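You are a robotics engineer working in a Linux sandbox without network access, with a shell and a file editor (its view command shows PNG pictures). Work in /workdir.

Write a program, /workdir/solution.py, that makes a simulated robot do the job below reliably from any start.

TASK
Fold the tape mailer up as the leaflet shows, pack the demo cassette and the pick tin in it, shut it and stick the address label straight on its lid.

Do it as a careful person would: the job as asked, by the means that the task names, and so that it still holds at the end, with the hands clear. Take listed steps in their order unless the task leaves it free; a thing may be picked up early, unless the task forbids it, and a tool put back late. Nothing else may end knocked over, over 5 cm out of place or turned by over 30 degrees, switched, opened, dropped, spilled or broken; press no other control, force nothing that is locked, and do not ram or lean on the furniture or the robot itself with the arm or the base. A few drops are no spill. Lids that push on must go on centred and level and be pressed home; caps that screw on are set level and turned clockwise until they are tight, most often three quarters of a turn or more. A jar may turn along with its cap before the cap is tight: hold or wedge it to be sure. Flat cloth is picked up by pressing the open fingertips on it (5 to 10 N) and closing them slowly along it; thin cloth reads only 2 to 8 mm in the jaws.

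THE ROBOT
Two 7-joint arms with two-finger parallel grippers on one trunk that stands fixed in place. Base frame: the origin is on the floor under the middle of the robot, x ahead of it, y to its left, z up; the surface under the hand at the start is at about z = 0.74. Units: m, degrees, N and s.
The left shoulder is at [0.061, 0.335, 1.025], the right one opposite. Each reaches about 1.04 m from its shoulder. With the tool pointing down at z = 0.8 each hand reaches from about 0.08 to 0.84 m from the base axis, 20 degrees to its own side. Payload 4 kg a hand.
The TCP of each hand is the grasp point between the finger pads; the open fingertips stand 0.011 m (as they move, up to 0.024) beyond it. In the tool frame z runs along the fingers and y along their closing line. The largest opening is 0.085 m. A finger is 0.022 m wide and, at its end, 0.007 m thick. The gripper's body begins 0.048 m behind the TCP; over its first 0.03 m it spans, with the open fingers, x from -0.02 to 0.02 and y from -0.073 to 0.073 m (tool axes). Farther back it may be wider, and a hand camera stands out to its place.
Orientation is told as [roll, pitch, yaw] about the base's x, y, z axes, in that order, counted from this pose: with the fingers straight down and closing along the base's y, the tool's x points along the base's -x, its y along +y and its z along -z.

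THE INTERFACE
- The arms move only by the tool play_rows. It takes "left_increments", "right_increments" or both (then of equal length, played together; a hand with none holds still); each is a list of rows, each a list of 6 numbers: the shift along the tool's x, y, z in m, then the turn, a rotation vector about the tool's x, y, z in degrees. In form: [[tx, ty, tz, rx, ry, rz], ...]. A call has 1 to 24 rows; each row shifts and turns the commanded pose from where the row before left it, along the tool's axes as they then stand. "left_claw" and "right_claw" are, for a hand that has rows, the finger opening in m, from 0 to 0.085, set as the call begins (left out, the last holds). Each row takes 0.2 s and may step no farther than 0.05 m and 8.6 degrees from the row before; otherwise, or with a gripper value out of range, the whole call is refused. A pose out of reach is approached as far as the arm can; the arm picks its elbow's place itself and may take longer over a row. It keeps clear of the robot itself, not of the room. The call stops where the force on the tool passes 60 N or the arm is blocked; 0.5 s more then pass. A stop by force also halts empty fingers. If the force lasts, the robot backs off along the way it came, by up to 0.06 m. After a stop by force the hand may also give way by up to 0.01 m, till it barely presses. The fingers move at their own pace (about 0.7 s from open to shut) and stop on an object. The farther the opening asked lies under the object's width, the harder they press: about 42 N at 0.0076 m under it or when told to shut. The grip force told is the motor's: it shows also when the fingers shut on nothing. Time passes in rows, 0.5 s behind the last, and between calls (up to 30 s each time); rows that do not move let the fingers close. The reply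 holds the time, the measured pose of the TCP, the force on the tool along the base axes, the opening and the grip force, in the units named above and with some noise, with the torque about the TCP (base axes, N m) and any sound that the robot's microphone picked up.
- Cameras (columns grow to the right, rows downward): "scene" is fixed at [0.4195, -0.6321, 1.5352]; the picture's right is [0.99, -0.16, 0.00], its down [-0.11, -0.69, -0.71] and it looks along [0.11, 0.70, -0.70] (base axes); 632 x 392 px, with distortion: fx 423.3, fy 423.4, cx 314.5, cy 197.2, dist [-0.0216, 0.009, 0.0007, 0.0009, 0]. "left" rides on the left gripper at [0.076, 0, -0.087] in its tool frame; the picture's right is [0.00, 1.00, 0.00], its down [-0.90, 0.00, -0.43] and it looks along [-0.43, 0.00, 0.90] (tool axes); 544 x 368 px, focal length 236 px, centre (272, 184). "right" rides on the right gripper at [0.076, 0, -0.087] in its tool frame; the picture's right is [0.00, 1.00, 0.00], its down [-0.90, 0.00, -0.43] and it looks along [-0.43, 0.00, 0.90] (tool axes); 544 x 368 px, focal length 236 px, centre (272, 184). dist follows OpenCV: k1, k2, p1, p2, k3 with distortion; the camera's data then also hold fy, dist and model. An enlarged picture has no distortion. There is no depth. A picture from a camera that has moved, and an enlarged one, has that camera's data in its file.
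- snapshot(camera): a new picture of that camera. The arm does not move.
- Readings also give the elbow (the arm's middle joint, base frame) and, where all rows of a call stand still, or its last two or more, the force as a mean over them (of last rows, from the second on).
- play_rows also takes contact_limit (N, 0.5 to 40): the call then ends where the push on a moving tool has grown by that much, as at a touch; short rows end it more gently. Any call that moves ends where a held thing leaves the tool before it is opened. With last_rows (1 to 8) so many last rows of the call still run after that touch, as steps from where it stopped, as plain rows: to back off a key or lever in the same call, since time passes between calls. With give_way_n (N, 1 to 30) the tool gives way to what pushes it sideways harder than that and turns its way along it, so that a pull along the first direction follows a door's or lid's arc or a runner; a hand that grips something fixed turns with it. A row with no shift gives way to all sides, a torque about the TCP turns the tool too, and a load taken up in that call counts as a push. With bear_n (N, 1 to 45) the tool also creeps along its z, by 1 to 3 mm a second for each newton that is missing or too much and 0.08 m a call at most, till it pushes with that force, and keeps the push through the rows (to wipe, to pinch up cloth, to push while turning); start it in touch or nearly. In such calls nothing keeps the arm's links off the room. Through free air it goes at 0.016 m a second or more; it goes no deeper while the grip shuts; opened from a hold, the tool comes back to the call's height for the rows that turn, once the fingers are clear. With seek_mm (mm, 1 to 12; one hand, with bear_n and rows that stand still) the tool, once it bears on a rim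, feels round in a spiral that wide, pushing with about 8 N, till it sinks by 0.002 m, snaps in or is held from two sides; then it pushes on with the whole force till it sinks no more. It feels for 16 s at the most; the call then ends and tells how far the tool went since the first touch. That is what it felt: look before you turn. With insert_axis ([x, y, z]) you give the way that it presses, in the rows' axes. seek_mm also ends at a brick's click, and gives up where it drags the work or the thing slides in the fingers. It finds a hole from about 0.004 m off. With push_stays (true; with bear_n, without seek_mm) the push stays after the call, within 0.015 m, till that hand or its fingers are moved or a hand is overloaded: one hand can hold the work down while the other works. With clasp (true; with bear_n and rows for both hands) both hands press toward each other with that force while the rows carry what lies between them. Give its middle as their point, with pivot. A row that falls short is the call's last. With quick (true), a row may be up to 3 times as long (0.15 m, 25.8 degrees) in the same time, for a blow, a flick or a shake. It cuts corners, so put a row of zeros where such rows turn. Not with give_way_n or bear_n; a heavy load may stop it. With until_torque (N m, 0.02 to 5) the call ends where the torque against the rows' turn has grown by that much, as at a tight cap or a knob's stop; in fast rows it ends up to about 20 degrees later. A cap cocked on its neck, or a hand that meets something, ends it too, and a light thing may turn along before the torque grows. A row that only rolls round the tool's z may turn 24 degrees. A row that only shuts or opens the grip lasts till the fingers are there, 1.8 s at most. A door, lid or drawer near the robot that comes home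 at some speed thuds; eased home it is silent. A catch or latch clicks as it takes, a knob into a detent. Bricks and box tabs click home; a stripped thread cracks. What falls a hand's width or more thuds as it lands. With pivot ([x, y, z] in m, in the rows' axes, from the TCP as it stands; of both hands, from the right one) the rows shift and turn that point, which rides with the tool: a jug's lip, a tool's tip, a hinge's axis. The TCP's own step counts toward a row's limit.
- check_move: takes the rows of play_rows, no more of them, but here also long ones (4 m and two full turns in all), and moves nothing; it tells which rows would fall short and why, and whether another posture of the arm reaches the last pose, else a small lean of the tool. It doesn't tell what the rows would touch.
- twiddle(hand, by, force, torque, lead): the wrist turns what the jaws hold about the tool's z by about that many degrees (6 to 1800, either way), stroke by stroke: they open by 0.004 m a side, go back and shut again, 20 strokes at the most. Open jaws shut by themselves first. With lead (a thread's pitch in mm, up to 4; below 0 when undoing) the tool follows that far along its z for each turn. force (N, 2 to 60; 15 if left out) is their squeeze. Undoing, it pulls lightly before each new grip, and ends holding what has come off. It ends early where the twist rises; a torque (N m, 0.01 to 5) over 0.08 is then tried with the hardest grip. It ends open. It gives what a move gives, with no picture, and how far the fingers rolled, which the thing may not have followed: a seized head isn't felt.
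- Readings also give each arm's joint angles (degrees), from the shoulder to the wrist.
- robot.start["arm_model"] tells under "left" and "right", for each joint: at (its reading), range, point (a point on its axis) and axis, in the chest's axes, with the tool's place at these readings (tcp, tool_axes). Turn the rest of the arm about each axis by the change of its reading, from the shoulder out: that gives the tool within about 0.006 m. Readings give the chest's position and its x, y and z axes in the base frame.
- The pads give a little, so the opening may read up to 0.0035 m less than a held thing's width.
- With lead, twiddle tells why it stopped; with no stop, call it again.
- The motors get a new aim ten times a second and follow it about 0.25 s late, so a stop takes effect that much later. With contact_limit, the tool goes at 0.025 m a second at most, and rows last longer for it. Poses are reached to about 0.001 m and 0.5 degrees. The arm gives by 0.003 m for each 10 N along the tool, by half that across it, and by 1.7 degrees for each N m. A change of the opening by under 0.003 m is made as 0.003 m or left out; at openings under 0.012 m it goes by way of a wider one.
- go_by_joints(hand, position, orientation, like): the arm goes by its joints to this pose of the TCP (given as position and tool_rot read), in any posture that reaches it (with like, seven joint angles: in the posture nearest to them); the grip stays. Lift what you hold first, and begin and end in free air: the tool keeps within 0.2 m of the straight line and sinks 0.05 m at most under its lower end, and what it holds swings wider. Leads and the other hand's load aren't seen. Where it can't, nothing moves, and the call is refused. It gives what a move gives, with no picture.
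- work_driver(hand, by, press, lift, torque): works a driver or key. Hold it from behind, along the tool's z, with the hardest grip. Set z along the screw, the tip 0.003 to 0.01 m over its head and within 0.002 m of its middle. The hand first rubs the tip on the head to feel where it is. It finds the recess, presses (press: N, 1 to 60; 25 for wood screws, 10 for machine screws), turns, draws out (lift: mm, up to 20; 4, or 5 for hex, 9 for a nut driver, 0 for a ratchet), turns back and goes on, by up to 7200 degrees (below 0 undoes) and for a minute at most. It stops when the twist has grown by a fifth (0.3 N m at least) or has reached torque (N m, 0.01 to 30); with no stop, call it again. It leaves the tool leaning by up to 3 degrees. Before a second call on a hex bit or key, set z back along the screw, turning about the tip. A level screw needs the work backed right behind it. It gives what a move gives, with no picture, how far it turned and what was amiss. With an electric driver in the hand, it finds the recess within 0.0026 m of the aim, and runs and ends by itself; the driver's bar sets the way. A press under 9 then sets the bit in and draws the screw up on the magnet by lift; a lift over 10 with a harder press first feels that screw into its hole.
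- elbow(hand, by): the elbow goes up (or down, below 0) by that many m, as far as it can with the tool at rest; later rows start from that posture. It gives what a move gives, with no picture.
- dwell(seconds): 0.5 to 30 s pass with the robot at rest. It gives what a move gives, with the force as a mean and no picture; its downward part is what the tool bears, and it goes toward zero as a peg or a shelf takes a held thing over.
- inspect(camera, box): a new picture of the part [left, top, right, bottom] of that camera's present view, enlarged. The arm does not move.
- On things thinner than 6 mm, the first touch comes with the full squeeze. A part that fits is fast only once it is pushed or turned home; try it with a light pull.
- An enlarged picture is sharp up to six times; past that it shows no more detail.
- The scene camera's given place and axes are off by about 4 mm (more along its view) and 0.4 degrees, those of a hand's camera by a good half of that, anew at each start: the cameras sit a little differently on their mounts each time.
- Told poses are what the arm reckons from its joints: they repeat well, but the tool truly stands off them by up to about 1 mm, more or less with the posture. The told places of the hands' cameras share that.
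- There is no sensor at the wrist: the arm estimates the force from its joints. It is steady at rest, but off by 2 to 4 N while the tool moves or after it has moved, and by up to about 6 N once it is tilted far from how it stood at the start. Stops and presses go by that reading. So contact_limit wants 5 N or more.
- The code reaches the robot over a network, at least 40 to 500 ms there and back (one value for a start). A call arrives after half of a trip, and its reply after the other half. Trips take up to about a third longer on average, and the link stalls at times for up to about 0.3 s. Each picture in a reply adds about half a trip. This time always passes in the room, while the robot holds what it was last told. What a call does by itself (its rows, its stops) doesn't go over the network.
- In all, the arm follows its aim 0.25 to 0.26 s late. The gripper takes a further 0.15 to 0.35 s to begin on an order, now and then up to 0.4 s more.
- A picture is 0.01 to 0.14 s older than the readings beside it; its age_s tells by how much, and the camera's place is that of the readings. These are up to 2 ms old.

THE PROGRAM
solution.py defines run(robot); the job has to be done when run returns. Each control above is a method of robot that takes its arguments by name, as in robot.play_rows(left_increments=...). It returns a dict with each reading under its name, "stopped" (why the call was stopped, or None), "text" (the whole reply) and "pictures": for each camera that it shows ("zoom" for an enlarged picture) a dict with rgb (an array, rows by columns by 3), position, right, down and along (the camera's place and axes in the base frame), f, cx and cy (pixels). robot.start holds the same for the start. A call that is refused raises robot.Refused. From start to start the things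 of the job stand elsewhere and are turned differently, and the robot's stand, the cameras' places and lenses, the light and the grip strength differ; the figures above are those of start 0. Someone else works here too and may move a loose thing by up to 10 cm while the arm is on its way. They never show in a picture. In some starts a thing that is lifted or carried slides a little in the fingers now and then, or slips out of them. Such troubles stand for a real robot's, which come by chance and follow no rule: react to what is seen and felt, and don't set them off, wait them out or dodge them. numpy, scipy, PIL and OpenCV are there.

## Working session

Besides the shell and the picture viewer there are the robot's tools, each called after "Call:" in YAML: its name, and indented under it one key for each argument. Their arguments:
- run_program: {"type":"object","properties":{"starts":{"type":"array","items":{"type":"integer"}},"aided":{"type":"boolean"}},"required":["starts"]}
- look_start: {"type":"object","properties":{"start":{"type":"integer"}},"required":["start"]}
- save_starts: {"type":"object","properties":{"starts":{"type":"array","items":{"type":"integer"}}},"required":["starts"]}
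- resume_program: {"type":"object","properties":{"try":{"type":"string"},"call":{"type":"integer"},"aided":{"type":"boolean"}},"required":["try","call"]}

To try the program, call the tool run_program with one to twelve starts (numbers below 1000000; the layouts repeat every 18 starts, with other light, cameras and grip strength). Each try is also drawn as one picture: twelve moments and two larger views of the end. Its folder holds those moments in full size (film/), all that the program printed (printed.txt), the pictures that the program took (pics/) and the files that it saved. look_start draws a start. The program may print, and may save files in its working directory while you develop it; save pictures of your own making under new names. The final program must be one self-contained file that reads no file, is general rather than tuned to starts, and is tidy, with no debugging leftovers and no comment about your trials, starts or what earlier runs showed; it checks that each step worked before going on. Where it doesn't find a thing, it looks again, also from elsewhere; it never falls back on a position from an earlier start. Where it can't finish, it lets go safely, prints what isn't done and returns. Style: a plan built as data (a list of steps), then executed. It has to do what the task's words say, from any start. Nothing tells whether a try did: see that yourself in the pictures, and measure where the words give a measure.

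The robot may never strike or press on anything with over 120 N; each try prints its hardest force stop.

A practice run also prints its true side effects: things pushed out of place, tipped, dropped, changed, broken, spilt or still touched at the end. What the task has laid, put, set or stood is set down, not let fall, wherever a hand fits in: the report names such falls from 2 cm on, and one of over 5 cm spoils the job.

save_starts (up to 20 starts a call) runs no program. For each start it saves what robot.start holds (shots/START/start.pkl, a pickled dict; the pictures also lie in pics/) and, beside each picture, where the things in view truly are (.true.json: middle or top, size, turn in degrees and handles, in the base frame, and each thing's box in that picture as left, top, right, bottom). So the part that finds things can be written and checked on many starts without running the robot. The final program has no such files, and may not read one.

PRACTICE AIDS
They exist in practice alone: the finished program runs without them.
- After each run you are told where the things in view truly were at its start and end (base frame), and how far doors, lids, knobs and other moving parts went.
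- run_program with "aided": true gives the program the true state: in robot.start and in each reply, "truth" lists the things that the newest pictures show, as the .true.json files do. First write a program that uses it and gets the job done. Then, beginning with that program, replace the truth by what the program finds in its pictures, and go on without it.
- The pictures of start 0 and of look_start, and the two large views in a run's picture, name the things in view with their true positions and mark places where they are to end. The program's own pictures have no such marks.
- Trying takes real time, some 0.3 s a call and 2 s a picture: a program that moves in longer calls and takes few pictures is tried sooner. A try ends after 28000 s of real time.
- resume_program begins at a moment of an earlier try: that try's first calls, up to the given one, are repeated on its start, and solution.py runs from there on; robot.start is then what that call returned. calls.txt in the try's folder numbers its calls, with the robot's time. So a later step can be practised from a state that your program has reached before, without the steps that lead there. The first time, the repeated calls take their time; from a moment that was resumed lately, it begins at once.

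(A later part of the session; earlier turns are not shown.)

```bash
cd /workdir/src; cat p5_motions.py
```

```text
# -------------------------------------------------------------------------------------- motions
# A motion takes the hands and the mailer's folds. Card springs back, so each fold is taken well
# past its place and held there for a moment.

GLANCE = 'look where the held mailer is'
FRONT = -Y
LID_TOP = 56.0


def lookout(hand, back=10):
    s = SIDE[hand]
    return tip_at((150 * s, back, 200), lean(28 * s), FRONT)


class Flap(namedtuple('Flap', 'hinge out length camera')):
    """A panel that is turned up about a hinge on the table; r runs outward from the hinge."""

    def place(self, r, z):
        return self.hinge + self.out * r + Z * z

    def pad(self, r, z):
        """The open jaws, with the pad of the outer finger here."""
        return tip_at(self.place(r, z), tilted(self.out, 10), self.camera, 30, self.out)

    def tip(self, r, z, tilt=15):
        return tip_at(self.place(r, z), tilted(self.out, tilt), self.camera)

    def behind(self, r, angle):
        """The shut fingertips behind the panel when it stands at this angle."""
        if angle < 100:
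            return self.tip(r * cos(angle) + 12, r * sin(angle), np.interp(angle, [50, 90], [18, 12]))
        return tip_against(self.place(r * cos(angle), CARD / 2 + r * sin(angle)), self.out * sin(angle) - Z * cos(angle),
                           tilted(self.out, 12), self.camera)


def front_flap(x, camera):
    return Flap(np.array([x, -49, 0]), -Y, 55.3, camera)


def tuck_flap(hand):
    return Flap(np.array([12 * SIDE[hand], 198.6, 0]), Y, 49, SIDE[hand] * X)


def hover(arms, folds, hand, flap):
    arms.go(hand, flap.pad(flap.length + 7, 130), gap=30, step=45)


def hold_down(arms, folds, hand, spot, up, camera=FRONT, height=110, force=20):
    """Press the card on the table with the shut fingertips."""
    on = tip_on(np.array([*spot, CARD]), Z, up, camera)
    arms.go(hand, on.shifted(Z * height), on.shifted(Z * 8), gap=0, step=45)
    arms.hold(hand, on, force)


def hold_side(arms, folds, hand, height=110):
    hold_down(arms, folds, hand, (115 * SIDE[hand], -24), lean(45 * SIDE[hand]), height=height)


def tip_up(arms, hand, flap, push):
    """Push a pad against a flat panel's edge and lift it by friction, part of the way. Tells whether it came along."""
    length = flap.length
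    arms.go(hand, flap.pad(length + 8, 9))
    arms.go(hand, flap.pad(length + 7, -2), step=6)
    flap = flap._replace(hinge=flap.hinge + Z * np.clip(arms.give(hand)[2] - 3.5, -2, 1))
    arms.go(hand, flap.pad(length + 7, -0.5), flap.pad(length - 5, -0.5), step=4)
    flap = flap._replace(hinge=flap.hinge + flap.out * np.clip(arms.give(hand) @ flap.out - 3.4, -3, 3))
    arms.go(hand, *[flap.pad((length - push + less) * cos(angle), (length - push + less) * sin(angle) + min(angle / 10, 2) - 0.5)
                    for angle, less in ((2, 0), (6, 0), (10, 0), (15, 0), (21, 0), (28, 1), (35, 2), (43, 3))])
    came = arms.is_loaded(hand)
    arms.go(hand, flap.pad(length * cos(43) + 6, length * sin(43) + 3), flap.pad(length + 8, length * sin(43)))
    return came


def pry(arms, hand, flap, lifted, push=10.5):
    """Stand a flat panel up between the open jaws: tip it up, so that a finger gets under its edge."""
    length = flap.length
    arms.go(hand, flap.pad(length + 8, 110), flap.pad(length + 8, 39), gap=30, step=45)
    if lifted < 10 and not any(tip_up(arms, hand, flap, push + more) for more in (0, 1.5, 2.5)):
        raise Failed('the edge of the card did not come up')
    arms.go(hand, flap.pad(length + 8, 4),
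            *[flap.pad(length * cos(angle) - depth * sin(10) - np.interp(angle, [26, 55], [2, 0]),
                       CARD / 2 + length * sin(angle) - depth * cos(10))
              for angle, depth in ((16, 11), (26, 10), (36, 9), (46, 8), (55, 8), (64, 10), (72, 15), (82, 24))])


def pry_front_wall(arms, folds, hand, flap):
    pry(arms, hand, flap, folds['front'])
    arms.go(hand, flap.pad(63, 64), flap.pad(63, 130))


def crease_front_wall(arms, folds, hand, flap):
    arms.go(hand, flap.tip(72, 130), flap.tip(72, 64), flap.tip(72, 13), gap=0)
    path = [flap.behind(45, angle) for angle in (30, 45, 60, 75, 90, 102, 116, 130, 142, 153)]
    arms.go(hand, *path)
    arms.wait(4)
    arms.go(hand, *path[-3:4:-1], flap.tip(16, 62), flap.tip(30, 130))


def lift_back_wall(arms, folds, hand):
    """Pry the tuck flap up as a handle and draw the lid and the back wall up by it."""
    holder, flap = OTHER[hand], tuck_flap(hand)

    def holding(angle):
        slope = 80 + 0.3 * max(0, angle - 60)
        reach = 150.3 * np.array([0, cos(angle), sin(angle)]) + 25 * np.array([0, cos(slope), sin(slope)])
        return tip_at(reach + (flap.hinge[0], 49, CARD / 2), tilted(Y, 90 - slope), flap.camera)

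    pry(arms, hand, flap, folds['tuck'])
    arms.go(hand, holding(0))
    arms.pinch(hand, 1, 4.5)
    arms.relax(holder)
    arms.go(holder, arms.here(holder).shifted(Z * 30), step=45)
    hold_side(arms, folds, holder, height=38)
    arms.go(hand, *map(holding, (4, 8, 14, 22, 30, 40, 50, 60, 70, 80, 90, 75, 60)))
    arms.go(hand, holding(60), holding(60), holding(60).backed(50), gap=40)


def crease_back_wall(arms, folds, hand):
    wall = Flap(49 * Y, Y, 198.6, SIDE[hand] * X)
    arms.go(hand, wall.tip(150, 205, 12), wall.tip(195, 150, 14), wall.tip(185, 70, 18), wall.tip(155, 50, 20), gap=0, step=40)
    path = [wall.behind(138, angle) for angle in (28, 40, 52, 64, 78, 90, 100, 110, 118)]
    path += [wall.behind(r, angle) for r, angle in ((120, 124), (95, 128), (70, 130), (46, 132), (46, 144), (46, 158))]
    arms.go(hand, *path)
    arms.wait(4)
    above = wall.tip(55, 230, 12)
    arms.go(hand, *path[-2:4:-1], wall.tip(45, 140, 12), above, above.shifted(SIDE[hand] * X * 130))


def fold_ear(arms, folds, hand, wall):
    """Sweep an ear in with the fingertips, low down, so that its wall stays up."""
    s, q = SIDE[hand], 1 if wall == 'back' else -1
    if folds[f'{hand} {wall} ear'] > 70:
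        return

    def behind(angle, slope, r=31):
        along, inward = np.array([0, q * cos(slope), sin(slope)]), np.array([0, -q * sin(slope), cos(slope)])
        point = (80 * s, 49 * q, CARD / 2) + along * 13 + (s * X * cos(angle) + inward * sin(angle)) * r
        return tip_against(point, s * X * sin(angle) - inward * cos(angle), lean(48 * s, -8) if q > 0 else lean(42 * s), FRONT)

    start, end = behind(-30, 86, 36), behind(60, 84)
    arms.go(hand, start.backed(60, 50), start.backed(50), start, gap=0, step=40)
    path = [behind(*place) for place in ((-10, 87, 36), (10, 90, 35), (30, 90, 33), (50, 90), (70, 89), (90, 88),
                                         (110, 86), (130, 84), (143, 82), (153, 80))]
    arms.go(hand, *path)
    arms.wait(4)
    arms.go(hand, path[6], path[5], end, end.backed(50), end.backed(60, 50))


def square_walls(arms, folds, hand):
    """Nudge the front and the back wall upright again, so that the ears lie under the side's top."""
    s = SIDE[hand]
    if folds[f'{OTHER[hand]} outer wall'] > 75:
        return
    places = [(120, -20, 90, 0), (110, -95, 80, 0), (62, -95, 42, 0), (62, -58, 42, 0), (62, -95, 44, 0), (110, -95, 80, 0),
              (150, 0, 100, -10), (150, 115, 90, -10), (95, 115, 85, -10), (95, 57, 92, -5), (95, 95, 95, -10), (160, 95, 100, -10)]
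    arms.go(hand, *[tip_at((s * x, y, z), lean(42 * s, forward), FRONT) for x, y, z, forward in places], gap=0)


def roll_side(arms, folds, hand):
    """Raise a side by its inner wall and roll it over the ears, till it stands between the jaws."""
    s = SIDE[hand]
    out = s * X

    def holding(angle, slope, r=35):
        point = (s * (83.5 + 61 * cos(angle) + r * cos(slope)), -24, CARD / 2 + 60 * sin(angle) + r * sin(slope))
        return tip_at(point, tilted(out, 90 - slope), FRONT)

    def inner_pad(x, z, tilt):
        return tip_at((s * x, -2, z), tilted(out, tilt), FRONT, 45, -out)

    def outer_pad(z, tilt, gap=45):
        return tip_at((85 * s, 0, z), lean(s * tilt, (tilt - 45) / 4.5), FRONT, gap, out)

    raised = folds[f'{hand} outer wall']
    if raised < 10:
        pry(arms, hand, Flap(np.array([143 * s, -24, 0]), out, 55, FRONT),
            folds[f'{hand} wall top'] + folds[f'{hand} inner wall'], push=8.5)
        arms.go(hand, holding(1, 80))
        arms.pinch(hand, 1, 4.5)
        r = 35 - arms.bear(hand, holding(0, 93), 17)       # so that the inner wall's own crease takes the bend
        arms.go(hand, *[holding(angle, 96, r) for angle in range(0, 81, 10)])
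        arms.go(hand, holding(70, 93), holding(58, 87), holding(48, 78), holding(45, 75).backed(40), gap=45)
    if raised > 80:
        return arms.go(hand, outer_pad(130, 10, 40), outer_pad(70, 10, 40).shifted(out * 10), outer_pad(30, 10, 40).shifted(out * 10), gap=40)
    way_in = [(195, 115, 15), (195, 38, 18), (170, 48, 22)] if 10 <= raised < 32 else [(176, 115, 15), (172, 60, 22)]
    arms.go(hand, *[inner_pad(*place) for place in way_in], gap=45)
    arms.go(hand, *[inner_pad(*place) for place in ((150, 62, 27), (125, 69, 35), (100, 75, 42), (78, 74, 45), (60, 69, 45), (50, 63, 45))])
    arms.go(hand, outer_pad(25, 45), outer_pad(21, 35), outer_pad(19, 24))
    arms.go(hand, *[outer_pad(21, 10, 26)] * 2, gap=26)
    if arms.give(hand)[2] > 6:
        raise Failed('a finger is on top of the side')


def click_side(arms, folds, hand):
    """Squeeze a rolled side while the other hand presses on its top, till its tab clicks into the base."""
    s, presser = SIDE[hand], OTHER[hand]

    def astride(x):
        return tip_at((s * x, -19, 37), lean(0, -31), FRONT)

    def on_top(x, z, forward=13):
        return tip_on(np.array([s * x, 13, z]), Z, lean(-48 * s, -forward), FRONT)

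    def work(*strokes):
        for gap, rows in strokes:
            if not arms.clicked:
                arms.go(hand, *[astride(79.5 if gap < 10 else 78)] * rows, gap=gap)

    arms.go(hand, tip_at((72 * s, -4, 28), lean(0, -12), FRONT), astride(71), gap=28)
    arms.go(hand, *[astride(76)] * 3, gap=15)
    if presser in arms.gripping:
        arms.let_go(presser, 50)
        arms.go(presser, tip_on(np.array([-40 * s, 0, 100]), Z, lean(-30 * s, -20), FRONT), on_top(-10, 85, 20), gap=0, step=40)
    else:
        arms.relax(presser)
        arms.go(presser, on_top(-10, 50, 15), step=40)
    arms.go(presser, on_top(40, 76, 17), on_top(84, 72), step=40)
    for x, force in ((84, 26), (84, 32), (85.5, 36), (84, 38), (85, 38)):
        arms.go(presser, on_top(x, 66))
        arms.hold(presser, on_top(x, 58), force)
        missed = not arms.is_loaded(presser)
        work((14, 6), (5, 3))
        if arms.width(hand) < 11.5:          # the tab is over its slot; if not, it gets there once the press ends
            work((14, 6), (22, 10), (5, 3))
        arms.relax(presser)
        if arms.clicked or missed:
            break
    arms.go(presser, on_top(x, 68), on_top(60, 70, 17), on_top(0, 80, 24), on_top(-80, 100, 24))
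    arms.go(hand, *[astride(80)] * 7, astride(80).backed(70), gap=30 if arms.clicked else 85)


Grip = namedtuple('Grip', 'hand way_in gap widths')


def front_wall_grips(folds):
    """Upright, or leaning along the wall for a longer reach."""
    y, grips = -49 - 35 * cos(folds['front']), []
    for hand, s, (along, inward, low) in itertools.product(SIDE, (1, -1), ((0, 0, 26), (30, 8, 33))):
        places = ((y - 25, 150), (y - 25, low + 44), (y - 3, low + 40), (y + 2, low), (-49 + low * sin(inward), low))
        way_in = [tip_at((24 * s + (z - low) * sin(along * s), y, z), lean(along * s, inward), -s * X) for y, z in places]
        grips.append(Grip(hand, way_in, 35, (1, 4.5)))
    return grips


def side_wall_grip(hand, forward=16):
    astride = tip_at((80.4 * SIDE[hand], -14, 33), lean(0, -forward), FRONT)
    return Grip(hand, [astride.backed(90), astride.backed(35), astride], 32, (7.5, 13))


def take(arms, grip):
    arms.go(grip.hand, *grip.way_in, gap=grip.gap, step=40)
    arms.pinch(grip.hand, *grip.widths)


def seat_side(arms, folds, hand, forward=16):
    """Each pinch draws a side's tab a little out of its slot, so press it home before the side is held."""
    on = tip_on(np.array([79.5 * SIDE[hand], -14, 56]), Z, lean(0, -forward), FRONT)
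    arms.go(hand, on.backed(70), on.shifted(Z * 8), gap=0, step=40)
    arms.hold(hand, on, 25)
    arms.relax(hand)
    arms.go(hand, on.backed(70), gap=32)


def hold_side_wall(arms, folds, hand, forward=16):
    seat_side(arms, folds, hand, forward)
    take(arms, side_wall_grip(hand, forward))
    arms.raise_elbow(hand)
    arms.press(hand, arms.here(hand), 6, step=5)


def lay_cassette(arms, folds, hand, camera):
    """The fingers do not fit beside a flat cassette: stand it against the back wall and lower it on one pad."""
    def holding(tilt, forward=0, rise=0):
        point = (0, 46 - 8.5 * cos(tilt) - 57 * sin(tilt) - forward, CARD + 8.5 * sin(tilt) + 57 * cos(tilt) + rise)
        return tip_at(point, tilted(FRONT, tilt), camera, 17)

    def propping(slope, depth, tilt):
        point = (0, 43.5 - 17 * sin(slope) - 70 * cos(slope) + depth * sin(tilt), CARD + 70 * sin(slope) - depth * cos(tilt))
        return tip_at(point, tilted(FRONT, tilt), camera, 40, FRONT)

    above = holding(10, 85, 120)
    arms.go(hand, above.shifted(SIDE[hand] * X * 170), above, holding(26, 25, 75), step=35)
    arms.expect_width(hand, 14, 20)
    arms.go(hand, holding(26, 14, 35), holding(26, 3, 10))
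    arms.go(hand, holding(26), step=8)
    arms.jaws(hand, 40)
    arms.go(hand, *[propping(*place) for place in ((52, 12, 24), (42, 11, 21), (34, 10, 18), (27, 9, 16), (27, -12, 16))], step=8)
    arms.go(hand, propping(27, -100, 16), step=40)


def lay_tin(arms, folds, hand):
    """Set the tin on the cassette."""
    width = 58 if arms.width(hand) > 49 else 40

    def holding(y, z):
        return tip_at((0, y, z), lean(0, -12), FRONT, width)

    arms.go(hand, holding(-50, 150).shifted(SIDE[hand] * X * 170), holding(-40, 110), step=35)
    arms.expect_width(hand, width - 4, width + 3)
    arms.go(hand, holding(-10, 70), holding(2, 34))
    arms.go(hand, holding(2, 25.5), step=6)
    arms.jaws(hand, width + 12)
    arms.go(hand, holding(-8, 70), holding(-40, 130), step=40)


def fold_wing(arms, folds, hand):
    s = SIDE[hand]

    def behind(angle):
        point = np.array([s * (72.5 + 33 * cos(angle)), 50.3 - 33 * sin(angle), 93])
        return tip_against(point, np.array([s * sin(angle), cos(angle), 0]), lean(45 * s, -np.interp(angle, [60, 130], [0, 16])), FRONT)

    arms.go(hand, behind(-18).backed(60, 60), behind(-18).backed(50), behind(-18), gap=0, step=40)
    arms.go(hand, *map(behind, (-5, 8, 20, 35, 50, 70, 90, 110, 130, 150)))
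    arms.wait(3)
    arms.go(hand, *map(behind, (125, 100, 75)), behind(70).backed(50), behind(70).backed(60, 50))


def hold_corner(arms, folds, hand):
    """Hold the tray by the outer corner of a side wall, clear of the lid."""
    out = SIDE[hand] * X
    on = tip_at(out * 81.5 + Z * 55.5, tilted(out, 55), FRONT, 30, -out)
    arms.go(hand, on.backed(50, 30), on.shifted(Z * 8), gap=30, step=45)
    arms.press(hand, on, 11, creep=0.35, step=6)


def on_lid(x, closed, r):
    """The point r up the lid, and its outer normal, when it has closed by this angle."""
    return np.array([x, 48.4 - r * sin(closed), 56.6 + r * cos(closed)]), np.array([0, cos(closed), sin(closed)])


def on_tuck(x, closed, angle, r):
    slope = closed + angle
    return on_lid(x, closed, 95)[0] + r * np.array([0, -sin(slope), cos(slope)]), np.array([0, cos(slope), sin(slope)])


def fold_tuck(arms, folds, hand):
    """Bend the tuck flap down by its edge; a push on its face would fold the lid instead."""
    x, closed = 10 * SIDE[hand], folds['back'] + folds['lid'] - 90

    def on_edge(angle, closed=-1, rise=0):
        return tip_at(on_tuck(x, closed, angle - closed, 48.6)[0] + Z * (rise - 1), Z, FRONT)

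    start = closed + folds['tuck']
    arms.go(hand, on_edge(start, closed, 45), on_edge(start, closed, 9), gap=0, step=40)
    arms.go(hand, on_edge(start, closed), *[on_edge(angle, np.interp(angle, [start, 90], [closed, -1]))
                                            for angle in np.linspace(start + 6, 90, 6)], step=8)
    arms.go(hand, *[tip_against(*on_tuck(x, -1, angle, 40), Z, FRONT) for angle in (103, 118)], step=8)
    arms.wait(2)
    arms.go(hand, on_edge(90), on_edge(60), tip_at((x, 10, 225), Z, FRONT), step=20)


def close_lid(arms, folds, hand):
    """With one finger before the tuck flap and one behind the lid, bring the flap down inside the front wall."""
    s = SIDE[hand]
    x, camera = -15 * s, s * X

    def before_tuck(closed, angle, r, tilt, gap=40):
        return tip_against(*on_tuck(x, closed, angle, r), tilted(FRONT, tilt), camera, gap, FRONT)

    def round_both(closed, gap, angle=116, r=35):
        (point, normal), (corner, outward) = on_tuck(x, closed, angle, r), on_lid(x, closed, 95)
        pad = point + normal * CARD / 2 - corner
        tilt = next(tilt for tilt in np.arange(-45, 50, 0.5) if (pad + gap * np.array([0, cos(tilt), sin(tilt)])) @ outward > CARD / 2)
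        return before_tuck(closed, angle, r, tilt, gap)

    def behind_lid(closed, r, tilt):
        return tip_against(*on_lid(x, closed, r), tilted(FRONT, tilt), camera, 58, Y)

    start = before_tuck(0, 52, 39, -22)
    arms.go(hand, start.shifted(Z * 45), start, gap=40, step=40)
    arms.go(hand, before_tuck(1, 70, 39, -26), before_tuck(2, 86, 38, -30), before_tuck(2, 100, 37, -33),
            *[round_both(closed, 40) for closed in (2, 10, 19, 28)], step=15)
    arms.go(hand, *[round_both(closed, 49) for closed in (31, 38, 45)], gap=49, step=15)
    arms.go(hand, round_both(48, 58), round_both(55, 58, 116, 34), round_both(62, 58, 114, 33), round_both(68, 58, 111, 31),
            gap=58, step=12)
    arms.go(hand, behind_lid(70, 49, 0), behind_lid(74, 59, -10), behind_lid(81, 67, -14), behind_lid(93, 71, -14), step=15)
    arms.go(hand, behind_lid(92, 71, -14).shifted(Z * 40), step=15)


def press_lid(arms, folds, hand):
    """Press the lid down at its front."""
    on = tip_at((0, -34, LID_TOP), Z, SIDE[hand] * X)
    arms.go(hand, on.shifted(Z * 30), on.shifted(Z * 12), gap=0)
    arms.press(hand, on, 6, creep=0.35, step=6)
    arms.relax(hand)
    arms.go(hand, on.shifted(Z * 70))


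LABEL_CORNER = np.array([28, -19, 0])
LABEL_PLACE = Frame(20, 0, LID_TOP, 180)       # as the leaflet shows it


def label_grip(azimuth):
    """The level hand at the label's free corner, in the label's frame."""
    return tip_at(LABEL_CORNER, level(azimuth), level(azimuth + 90))


def tipped(grip, pitch, roll, rise=0, pivot=LABEL_CORNER):
    """The hand when it has pitched the label about its short side and rolled it about its long one."""
    tip = turn(-Y, pitch) @ turn(-X, roll)
    return Pose(pivot + tip @ (grip.at - pivot) + Z * rise, tip @ grip.axes)


def peel_label(arms, hand, grip):
    """Pinch the corner that stands off the feeder and peel the label up."""
    arms.go(hand, tip_at((60, -80, 60), tilted((1, -0.5, 0), 60), np.array([0.3, 1, 1])),
            tipped(grip, 12, 10, 40).backed(30), tipped(grip, 4, 10).backed(30), gap=20, step=40)
    arms.go(hand, tipped(grip, 4, 10), step=10)
    arms.pinch(hand, 0, 2)
    arms.go(hand, tipped(grip, 4, 18, 8), tipped(grip, 4, 22, 20), tipped(grip, 4, 15, 40), step=4)
    arms.go(hand, tipped(grip, 10, 0, 65), step=25)


def lay_label(arms, folds, hand, grip):
    """Set the label's far end on the lid, pin it there with the other hand and draw the fingers out from under it."""
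    pin = OTHER[hand]

    def laying(rise):
        return LABEL_PLACE.pose(tipped(grip, 26, 0, rise, pivot=-40 * X))

    def pinning(rise):
        return tip_on(np.array([47, 0, LID_TOP + rise]), Z, lean(25), FRONT)

    arms.go(hand, laying(50), laying(15), step=25)
    arms.go(hand, laying(-1), step=4)
    arms.go(pin, pinning(40), pinning(10), gap=0)
    arms.go(pin, pinning(-3), step=3)
    arms.jaws(hand, 14)
    arms.go(hand, laying(-1).backed(30), step=4)
    arms.go(hand, laying(60).backed(100))
    arms.go(pin, pinning(30), step=10)


def press_label(arms, folds, hand):
    """Dab the label down all over; a wipe would drag the box."""
    dabs = [tip_on(LABEL_PLACE.points([x, y, rise]), Z, lean(8 * SIDE[hand]), FRONT)
            for x in (-28, 0, 28) for y in (0, -17, 17) for rise in (6, -3, -3, 6)]
    arms.go(hand, dabs[0].shifted(Z * 25), gap=0)
    arms.go(hand, *dabs, step=10)
```

```bash
cd /workdir/src; cat p6_job.py
```

```text
# ------------------------------------------------------------------------------------------ job

SPOTS = np.arange(50, 131, 8), np.arange(400, 760, 12), np.arange(-240, 300, 12)      # yaws, xs, ys
SLIDE_COST = 0.25


class Job:
    """What is known of the table and the mailer, and the ways to find out more."""

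    def __init__(self, robot):
        self.robot, self.arms = robot, Arms(robot)
        self.mounts = {hand: np.zeros(6) for hand in SIDE}
        self.folds = dict.fromkeys(HINGES, 0.0)
        self.tints, self.things, self.ratings, self.views, self.locked_sides = {}, {}, {}, [], set()
        self.mailer = self.room = self.label_grip = None
        self.survey_shifts = itertools.cycle([(0, 0), (40, 70), (0, -40)])

    def view(self, hand):
        pieces = [piece @ pose.axes.T + pose.at for name, pose in zip(SIDE, map(self.arms.measured, SIDE))
                  for piece in hand_pieces(round(self.arms.width(name)))]
        view = View(hand, self.robot.snapshot(camera=hand)['pictures'][hand], self.mounts[hand], pieces)
        return view.balance(self.tints[hand]) if self.tints else view

    def views_from(self, poses, frame=BASE):
        """Take the hands to these poses in free air, and take a picture with each."""
        self.arms.frame = frame
        self.arms.move({hand: [pose, pose] for hand, pose in poses.items()}, dict.fromkeys(poses, 0), 45)
        self.arms.take_stock(poses)
        self.arms.frame = self.mailer
        return [self.view(hand) for hand in poses]

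    def views_of_mailer(self, back):
        yaw = self.mailer.yaw if self.faces_robot() else 90
        return self.views_from({hand: lookout(hand, back) for hand in SIDE}, Frame(*self.mailer.origin, yaw))

    def faces_robot(self):
        return abs(wrap(self.mailer.yaw - 90)) < 45

    def believe(self, values):
        self.mailer, self.folds = unpack(values)
        self.arms.frame = self.mailer

    def spread(self, shift, changed=()):
        return np.array([shift, shift, 0.01, shift / 2] + [10 if hinge in changed else 3 if self.folds[hinge] > 10 else 1.5
                                                           for hinge in HINGES])

    def look(self, hoped=None):
        """Find the mailer and its folds again; hoped tells the folds that may have changed."""
        hoped, self.views, fits = hoped or {}, [], []
        folding = [(4 + HINGES.index(hinge), np.arange(-10, 121, 8) - angle) for hinge, angle in hoped.items()]
        nudged = [(0, (-6, -4, -2, 2, 4, 6)), (1, (-6, -4, -2, 2, 4, 6)), (3, (-4, -2, 2, 4))]
        bent = [(4 + k, (-12, -8, -4, 4, 8, 12)) for k, hinge in enumerate(HINGES) if self.folds[hinge] > 10]
        moved = [(0, np.arange(-112, 113, 8)), (1, np.arange(-112, 113, 8)), (3, np.arange(-32, 33, 4))]
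        for back in (10, 90, -60):
            self.views += self.views_of_mailer(back)
            if hoped and len(self.views) < 4:
                continue
            for options in (folding[:1] + nudged, nudged + bent, 3 * moved + nudged):
                start = cover_card(self.views, pack(self.mailer, {**self.folds, **hoped}), options + folding)
                fits.append(fit_mailer(self.views, start, self.spread(10, hoped)))
                if fits[-1].agreeing > 0.6:
                    return self.believe(fits[-1].values)
        best = max(fits, key=lambda fit: fit.agreeing)
        if best.agreeing < 0.45:
            raise Failed('the mailer was not made out')
        self.believe(best.values)

    def glance(self):
        """See how a holding hand has shifted the mailer, without moving."""
        before = pack(self.mailer, self.folds)
        values, agreeing = fit_mailer([self.view(hand) for hand in SIDE], before, self.spread(3))
        if agreeing < 0.4 or np.linalg.norm(values[:2] - before[:2]) > 8:
            raise Failed('the mailer is not where it was')
        self.believe(values)

    def locate(self, thing, hand):
        """Look down on a thing where it was last seen, and from higher up if it is not there."""
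        (x, y, _), yaw, table = self.things[thing].origin, self.things[thing].yaw, self.mailer.origin[2]
        for height, span in ((195, 125), (300, 250)):
            views = []
            for aside in (-40, 40):
                views += self.views_from({hand: tip_at((x - 50, y + aside, table + height), lean(-20), X)})
            top, contrast = find_thing(views, thing, table, (x, y), span)
            if contrast > thing.contrast:
                self.things[thing] = Frame(*top.origin, yaw + wrap(2 * (top.yaw - yaw)) / 2)
                return self.things[thing]
        raise Failed(f'the {thing.name} was not found')

    def withdraw(self, all_hands=False):
        """Let go, the holding hand last; a hand that the other one blocks tries again after it."""
        arms = self.arms
        blocked = []
        for hand in sorted(SIDE, key=lambda hand: hand in arms.pressing):
            if hand in arms.pressing or hand in arms.gripping or (all_hands and arms.aim[hand].at[2] < TABLE_HEIGHT + 215):
                try:
                    arms.let_go(hand)
                except Failed:
                    blocked.append(hand)
        for hand in blocked:
            arms.let_go(hand)

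    def play(self, motions):
        self.arms.frame = self.mailer
        for motion in motions:
            if motion is GLANCE:
                self.glance()
            else:
                motion(self.arms, self.folds)

    def cost(self, rehearsal):
        (x, y, _), yaw = self.mailer.origin, self.mailer.yaw
        return self.room.costs(rehearsal, [yaw], [x], [y]).item()

    def easiest(self, ways):
        """Of several lists of motions, the one that keeps farthest from every limit where the mailer lies."""
        if len(ways) == 1:
            return ways[0]
        start = {hand: self.mailer.local(pose) for hand, pose in self.arms.aim.items()}
        alone = {motion: self.cost(Rehearsal([motion], self.folds, start)) for motion in filter(callable, set().union(*ways))}
        costs = np.array([sum(alone.get(motion, 0) for motion in way) for way in ways])
        tried = set()
        while (best := int(np.argmin(costs))) not in tried:
            tried.add(best)
            together = Rehearsal(ways[best], self.folds, start)
            costs[best] += dread(together.apart() - 8, 8) + dread(together.abreast(self.mailer) - 100, 40)
        return ways[best]

    def rehearse(self, steps):
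        """Rate every spot on the table for each of these steps."""
        folds = dict(self.folds)
        for step in steps:
            rehearsals = [Rehearsal(way, folds, {hand: lookout(hand) for hand in SIDE}) for way in step.ways]
            costs = np.min([self.room.costs(rehearsal, *SPOTS) for rehearsal in rehearsals], axis=0)
            self.ratings[step] = rehearsals, costs + ((SPOTS[0] - 90) / 120)[:, None, None] ** 2
            folds.update({hinge: hoped for hinge, (hoped, _) in step.result.items()})

    def make_room(self, step):
        """Slide the mailer to the best spot for this step and those that follow, if that is worth it."""
        steps = PLAN[PLAN.index(step):]
        self.rehearse(steps[:1] if self.ratings else steps)
        ahead, here, elsewhere = 0, 0, 0
        for later in reversed(steps):
            rehearsals, costs = self.ratings[later]
            ahead = costs + np.minimum(ahead, elsewhere)
            here = min(map(self.cost, rehearsals)) + min(here, elsewhere)
            elsewhere = ahead.min() + SLIDE_COST if later.slide else np.inf
        if here > elsewhere or not self.faces_robot():
            yaw, x, y = (grid[k] for grid, k in zip(SPOTS, np.unravel_index(np.argmin(ahead), ahead.shape)))
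            self.slide(Frame(x, y, self.room.table, yaw))

    def slide(self, goal):
        """Draw the mailer over the table by a wall, with a new grip where the arm's reach ends."""
        arms = self.arms
        for _ in range(4):
            grips = [side_wall_grip(hand) for hand in SIDE if hand in self.locked_sides] or front_wall_grips(self.folds)
            held = grips[0].way_in[-1]
            cloud = underside(np.vstack([mailer_rims(BASE, self.folds)[0], hand_cloud(0) @ held.axes.T + held.at]), 14)
            path = self.room.route(self.mailer, goal, cloud, held.at)

            def in_reach(grip):
                margins = np.minimum.accumulate([ease(grip.hand, frame.pose(grip.way_in[-1])) for frame in path])
                return np.sum(margins > 0), min(margins[-1], 60) - 200 * grip.way_in[-1].axes[2, 2]

            grip = max(grips, key=in_reach)
            path, idle = path[:max(in_reach(grip)[0], 2)], OTHER[grip.hand]
            aside = SIDE[idle] * (max(SIDE[idle] * frame.origin[1] for frame in path) + 300)
            arms.frame = BASE
            arms.go(idle, tip_at((430, aside, self.room.table + 240), Z, X), step=45)
            arms.frame = self.mailer
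            if self.locked_sides:
                seat_side(arms, self.folds, grip.hand)
            take(arms, grip)
            arms.frame = BASE
            arms.go(grip.hand, *[frame.pose(grip.way_in[-1].shifted(Z * 0.6)) for frame in path[1:]], step=22)
            self.believe(pack(path[-1], self.folds))
            arms.go(grip.hand, *[grip.way_in[-1]] * 3, *grip.way_in[-2::-1], gap=grip.gap, step=40)
            self.look()
            if np.linalg.norm(self.mailer.origin - goal.origin) < 12 and abs(wrap(self.mailer.yaw - goal.yaw)) < 8:
                return
        raise Failed('the mailer could not be slid into place')


# ---------------------------------------------------------------------------------------- steps
# A step has a name, an attempt at it, and a check that looks whether it is done.

class Survey:
    name = 'find the things on the table'

    def attempt(self, job):
        joints = {hand: job.arms.reading[f'{hand}_joint angles'][6] for hand in SIDE}
        wound = {hand: -SIDE[hand] * np.sign(joint) * (abs(joint) > 90) for hand, joint in joints.items()}
        views, (ahead, apart) = [], next(job.survey_shifts)
        for x, y, azimuth, leaning in ((400, 230, 172, 0), (430, 200, 90, 0), (440, 170, 0, 0), (600, 330, 0, -25)):
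            views += job.views_from({hand: tip_at((x + ahead, (y + apart) * s, TABLE_HEIGHT + 320), lean(leaning), level(wound[hand] * azimuth))
                                     for hand, s in SIDE.items()})
        job.tints = {hand: table_tint([view for view in views if view.hand == hand]) for hand in SIDE}
        views = [view.balance(job.tints[view.hand]) for view in views]
        job.mailer = find_flat(views, looks_like_card, [panel.outline for panel in PANELS.values()], [TABLE_HEIGHT],
                               ((330, 820), (-350, 400)), 5, range(0, 360, 4))[0]
        views += job.views_of_mailer(10)
        values, agreeing = fit_mailer(views, pack(job.mailer, job.folds), np.array([20, 20, 3, 10] + [0.3] * len(HINGES)), job.mounts)
        if agreeing < 0.6:
            raise Failed('the flat mailer was not found')
        job.believe(values)

        def find(thing, near, span):
            top, contrast = find_thing(views, thing, job.mailer.origin[2], near, span)
            job.things[thing] = top
            if contrast < thing.contrast:
                hand = 'left' if top.origin[1] > 0 else 'right'
                top = job.locate(thing, hand)
                job.arms.go(hand, Frame(*job.mailer.origin, 90).pose(lookout(hand)))
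            return top

        tin = find(TIN, (560, 0), (260, 600))
        cassette = find(CASSETTE, tin.origin, 170)
        label = job.things[LABEL] = facing_feeder(views, find(LABEL, (500, -300), 280))
        job.room = Room(views, job.mailer, [(tin, TIN.size), (cassette, (121, 17)), (label, LABEL.size),
                                            (Frame(*label.points(Y * 55), label.yaw), (120, 118))])

    def done(self, job):
        return job.room is not None


def facing_feeder(views, label):
    """The label's frame, turned so that the dark feeder lies toward its y."""
    patch = block((-30, 0, 30), (45, 65, 85), [0])

    def shade(frame):
        return np.median(np.concatenate([sample(view.pale, pixels)[sample(view.seen, pixels) > 0.9] for view in views
                                         for pixels in [view.project(frame.points(patch))]] + [[1]]))

    return min((Frame(*label.origin, label.yaw + half) for half in (0, 180)), key=shade)


class Fold:
    """ways: lists of motions, of which the easiest is played. result: for each hinge, the angle hoped
    for and the least that will do. slide: whether the mailer can be slid to a better spot first."""

    def __init__(self, name, ways, result, slide=True):
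        self.name, self.ways, self.result, self.slide = name, ways, result, slide

    def attempt(self, job):
        if self.slide:
            job.make_room(self)
        job.play(job.easiest(self.ways))

    def done(self, job):
        job.look({hinge: hoped for hinge, (hoped, _) in self.result.items()})
        return all(job.folds[hinge] >= least for hinge, (_, least) in self.result.items())


class RollSide(Fold):
    """A side is fast once its tab has clicked into the base. A click between two calls goes unheard,
    so a side that still stands after it was pressed a second time counts too."""

    def __init__(self, hand, ways):
        self.hand, self.hinges = hand, [f'{hand} {part}' for part in ('outer wall', 'wall top', 'inner wall')]
        super().__init__(f'roll the {hand} side over its ears', ways, dict(zip(self.hinges, ((90, 82), (89, 0), (91, 0)))))

    def attempt(self, job):
        job.arms.clicked = False
        super().attempt(job)

    def done(self, job):
        outer = self.hinges[0]
        stood = job.folds[outer] > 82
        if not job.arms.clicked:
            job.look(dict(zip(self.hinges, (52, 41, 68))))
        if (job.arms.clicked or job.folds[outer] > 82) and super().done(job) and (job.arms.clicked or stood):
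            job.locked_sides.add(self.hand)
        return self.hand in job.locked_sides


def shows(job, looks, size, frame):
    """The share of a level patch that looks so in the newest pictures."""
    patch = frame.points(block(*(np.linspace(-half, half, 9) for half in np.divide(size, 2)), [0]))
    return (sum(sample((looks(view) > 0) * view.seen, view.project(patch)).sum() for view in job.views)
            / max(sum(sample(view.seen, view.project(patch)).sum() for view in job.views), 1))


class Pack:
    """Take a thing from above and lay it in the tray."""

    hand, slide, result = 'left', True, {}

    def attempt(self, job):
        arms = job.arms
        job.make_room(self)
        hindered = None
        for _ in range(5):
            top = job.locate(self.thing, self.hand)
            grasp, width = max(self.grasps(top), key=lambda option: min(ease(self.hand, option[0]), 80)
                               - option[1] / 2 - 60 * (option[1] == hindered))
            arms.frame = BASE
            high, opening = grasp.shifted(Z * (job.room.table + 205 - grasp.at[2])), min(85, width + 33)
            arms.go(self.hand, high, *[grasp.shifted(Z * 45)] * 2, gap=opening, step=40)
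            if self.is_at(job.view(self.hand), top):
                arms.go(self.hand, grasp, step=15)
                try:
                    arms.pinch(self.hand, width - 4, width + 3)
                    break
                except Failed:
                    hindered = width
                    arms.jaws(self.hand, opening)
            arms.go(self.hand, grasp.shifted(Z * 45), high)
        else:
            raise Failed(f'the {self.thing.name} could not be gripped')
        arms.go(self.hand, grasp.shifted(Z * 8), grasp.shifted(Z * 20), high)
        arms.expect_width(self.hand, width - 4, width + 3)
        try:
            job.play(job.easiest(self.ways))
        except Failed:
            if self.hand in arms.gripping and arms.width(self.hand) > 10:
                arms.go(self.hand, arms.here(self.hand).shifted(Z * (high.at[2] - arms.aim[self.hand].at[2])))
                arms.frame = BASE
                arms.go(self.hand, high, grasp.shifted(Z * 20))
                arms.go(self.hand, grasp, step=8)
            raise

    def done(self, job):
        job.look()
        return self.is_inside(job)


class PackCassette(Pack):
    name, thing = 'pack the cassette', CASSETTE
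    ways = [[partial(lay_cassette, hand='left', camera=camera)] for camera in (-X, X)]

    def grasps(self, top):
        return [(top.pose(tip_at(-13 * Z, Z, camera, 17)), 17) for camera in (X, -X)]

    def is_at(self, view, top):
        return outlined(view, CASSETTE.size, top) > 0.87

    def is_inside(self, job):
        return shows(job, lambda view: -view.card, (70, 40), Frame(*job.mailer.points((0, 8, 20)), job.mailer.yaw)) > 0.4


class PackTin(Pack):
    name, thing = 'pack the pick tin', TIN
    ways = [[partial(lay_tin, hand='left')]]

    def grasps(self, top):
        return [(top.pose(tip_at(-12 * Z, tilted(level(azimuth), 12), level(azimuth), width)), width)
                for azimuth, width in ((0, 40), (90, 58), (180, 40), (270, 58))]

    def is_at(self, view, top):
        now, contrast = fit_top([view], looks_orange, TIN.size, top, 0.3)
        return contrast > 0.3 and np.linalg.norm(now.origin - top.origin) < 7

    def is_inside(self, job):
        return shows(job, looks_orange, (40, 40), Frame(*job.mailer.points((0, 2, 38)), job.mailer.yaw)) > 0.3


class StickLabel:
    name, hand, slide, result = 'stick the label on', 'right', False, {}
    ways = [[partial(lay_label, hand='right', grip=label_grip(-8)), partial(press_label, hand='left')]]

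    def attempt(self, job):
        if not (job.label_grip and self.measure(job)):
            feeder = job.arms.frame = job.locate(LABEL, self.hand)
            job.label_grip = max(map(label_grip, (-8, -20, -32)), key=lambda grip: min(ease(self.hand, feeder.pose(grip)), 130))
            peel_label(job.arms, self.hand, job.label_grip)
            if not self.measure(job):
                raise Failed('the label is not in the fingers')
        job.play([partial(lay_label, hand=self.hand, grip=job.label_grip), partial(press_label, hand=OTHER[self.hand])])

    def measure(self, job):
        """Hold the label over the lid and see from straight above how it lies in the fingers."""
        held = LABEL_PLACE.pose(job.label_grip).shifted(Z * 75)
        job.arms.frame = job.mailer
        job.arms.go(self.hand, held, gap=0)
        view, = job.views_from({OTHER[self.hand]: tip_at((30, 66, 210), Z, FRONT)}, job.mailer)
        job.arms.go(OTHER[self.hand], lookout(OTHER[self.hand]))
        label = plain_top(view, LABEL.size, self.place(job, 72))
        if label:
            job.label_grip = Frame(*label.origin[:2], self.place(job, 75).origin[2], label.yaw).local(job.mailer.pose(held))
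        return label

    def place(self, job, rise=0):
        return Frame(*job.mailer.points(LABEL_PLACE.origin + Z * rise), job.mailer.yaw + LABEL_PLACE.yaw)

    def done(self, job):
        job.look()
        label, contrast = fit_top(job.views, lambda view: -view.card, LABEL.size, self.place(job), 1)
        return contrast > 0.4 and abs(wrap(label.yaw - self.place(job).yaw)) < 5


# ----------------------------------------------------------------------------------------- plan

def front_wall_ways(motion, behind, force):
    """The blank lies at any angle, so either hand may work on any part of the wall, and the other may lean any way behind it."""
    ways = []
    for hand in SIDE:
        holds = {x: [partial(hold_down, hand=OTHER[hand], spot=(x, behind), up=tilted(level(azimuth), 40),
                             camera=level(azimuth + turned), force=force)
                     for azimuth in range(15, 166, 25) for turned in (90, 0, -90)] for x in (-45, 0, 45)}
        for x, camera in itertools.product((-62, -24, 24, 62), (X, -X)):
            work = [partial(hover, hand=hand, flap=front_flap(x, camera)), GLANCE, partial(motion, hand=hand, flap=front_flap(x, camera))]
            ways += [[hold] + work for spot in holds if abs(spot - x) < 30 for hold in holds[spot]]
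    return ways


def lifting_the_back(hand):
    s = SIDE[hand]
    return [partial(hold_down, hand=OTHER[hand], spot=(-24 * s, 168), up=lean(-40 * s, -12), force=28),
            partial(hover, hand=hand, flap=tuck_flap(hand)), GLANCE, partial(lift_back_wall, hand=hand)]


def creasing_the_back(hand):
    return [partial(hold_side, hand=OTHER[hand]), partial(crease_back_wall, hand=hand)]


def side_steps(hand, hold):
    ears = [hold, GLANCE] + [partial(fold_ear, hand=hand, wall=wall) for wall in ('front', 'back')]
    roll = [hold, GLANCE] + [partial(motion, hand=hand) for motion in (square_walls, roll_side, click_side)]
    return [Fold(f'turn the {hand} ears in', [ears], {f'{hand} {wall} ear': (81, 60) for wall in ('front', 'back')}),
            RollSide(hand, [roll])]


def wing_step(hand):
    motions = [partial(hold_side_wall, hand=OTHER[hand]), GLANCE, partial(fold_wing, hand=hand)]
    return Fold(f'turn the {hand} wing in', [motions], {f'{hand} wing': (86, 67)})


HOLD_CORNER = [partial(hold_corner, hand='left'), GLANCE]

PLAN = [
    Survey(),
    Fold('lift the front wall', front_wall_ways(pry_front_wall, 0, 30), {'front': (42, 28)}, slide=False),
    Fold('stand the front wall up', front_wall_ways(crease_front_wall, 34, 20), {'front': (86, 82)}, slide=False),
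    Fold('lift the back wall', list(map(lifting_the_back, SIDE)), {'back': (38, 18), 'tuck': (55, -20), 'lid': (3, -20)}),
    Fold('stand the back wall up', list(map(creasing_the_back, SIDE)), {'back': (86, 80), 'tuck': (25, -20), 'lid': (0, -20)}),
    *side_steps('left', partial(hold_down, hand='right', spot=(-20, -8), up=lean(-38, -10))),
    *side_steps('right', partial(hold_side_wall, hand='left', forward=24)),
    PackCassette(),
    PackTin(),
    wing_step('left'),
    wing_step('right'),
    Fold('bend the tuck flap', [[partial(seat_side, hand='left'), *HOLD_CORNER, partial(fold_tuck, hand='right')]], {'tuck': (66, 55)}),
    Fold('shut the lid', [HOLD_CORNER + [partial(motion, hand='right') for motion in (close_lid, press_lid, seat_side)]],
         {'lid': (90, 80), 'tuck': (88, 0)}),
    StickLabel(),
]
ATTEMPTS = 3


def carry_out(job, step):
    for _ in range(ATTEMPTS):
        try:
            for hand in SIDE:
                job.arms.turn_shoulder_forward(hand)
            step.attempt(job)
            job.withdraw()
        except Failed as trouble:
            print(f'{step.name}: {trouble}')
            job.withdraw(all_hands=True)
        if step.done(job):
            return
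    raise Failed(f'it did not work in {ATTEMPTS} attempts')


def run(robot):
    job = Job(robot)
    for k, step in enumerate(PLAN):
        try:
            carry_out(job, step)
        except (Failed, robot.Refused) as trouble:
            with contextlib.suppress(Failed, robot.Refused):
                job.withdraw(all_hands=True)
            print(f'Gave up ({trouble}). Not done:', '; '.join(left.name for left in PLAN[k:]))
            return
    sprung = [hinge for hinge in ('lid', 'left outer wall', 'right outer wall') if job.folds[hinge] < 78]
    print(f'Not done, for it sprang open again: {", ".join(sprung)}' if sprung else 'The mailer is folded, packed, shut and labelled.')
```

```bash
cd /workdir; cp solution.py dev/all_106.py; grep -n "truth\|open(" solution.py
```

```text
(no output)
```

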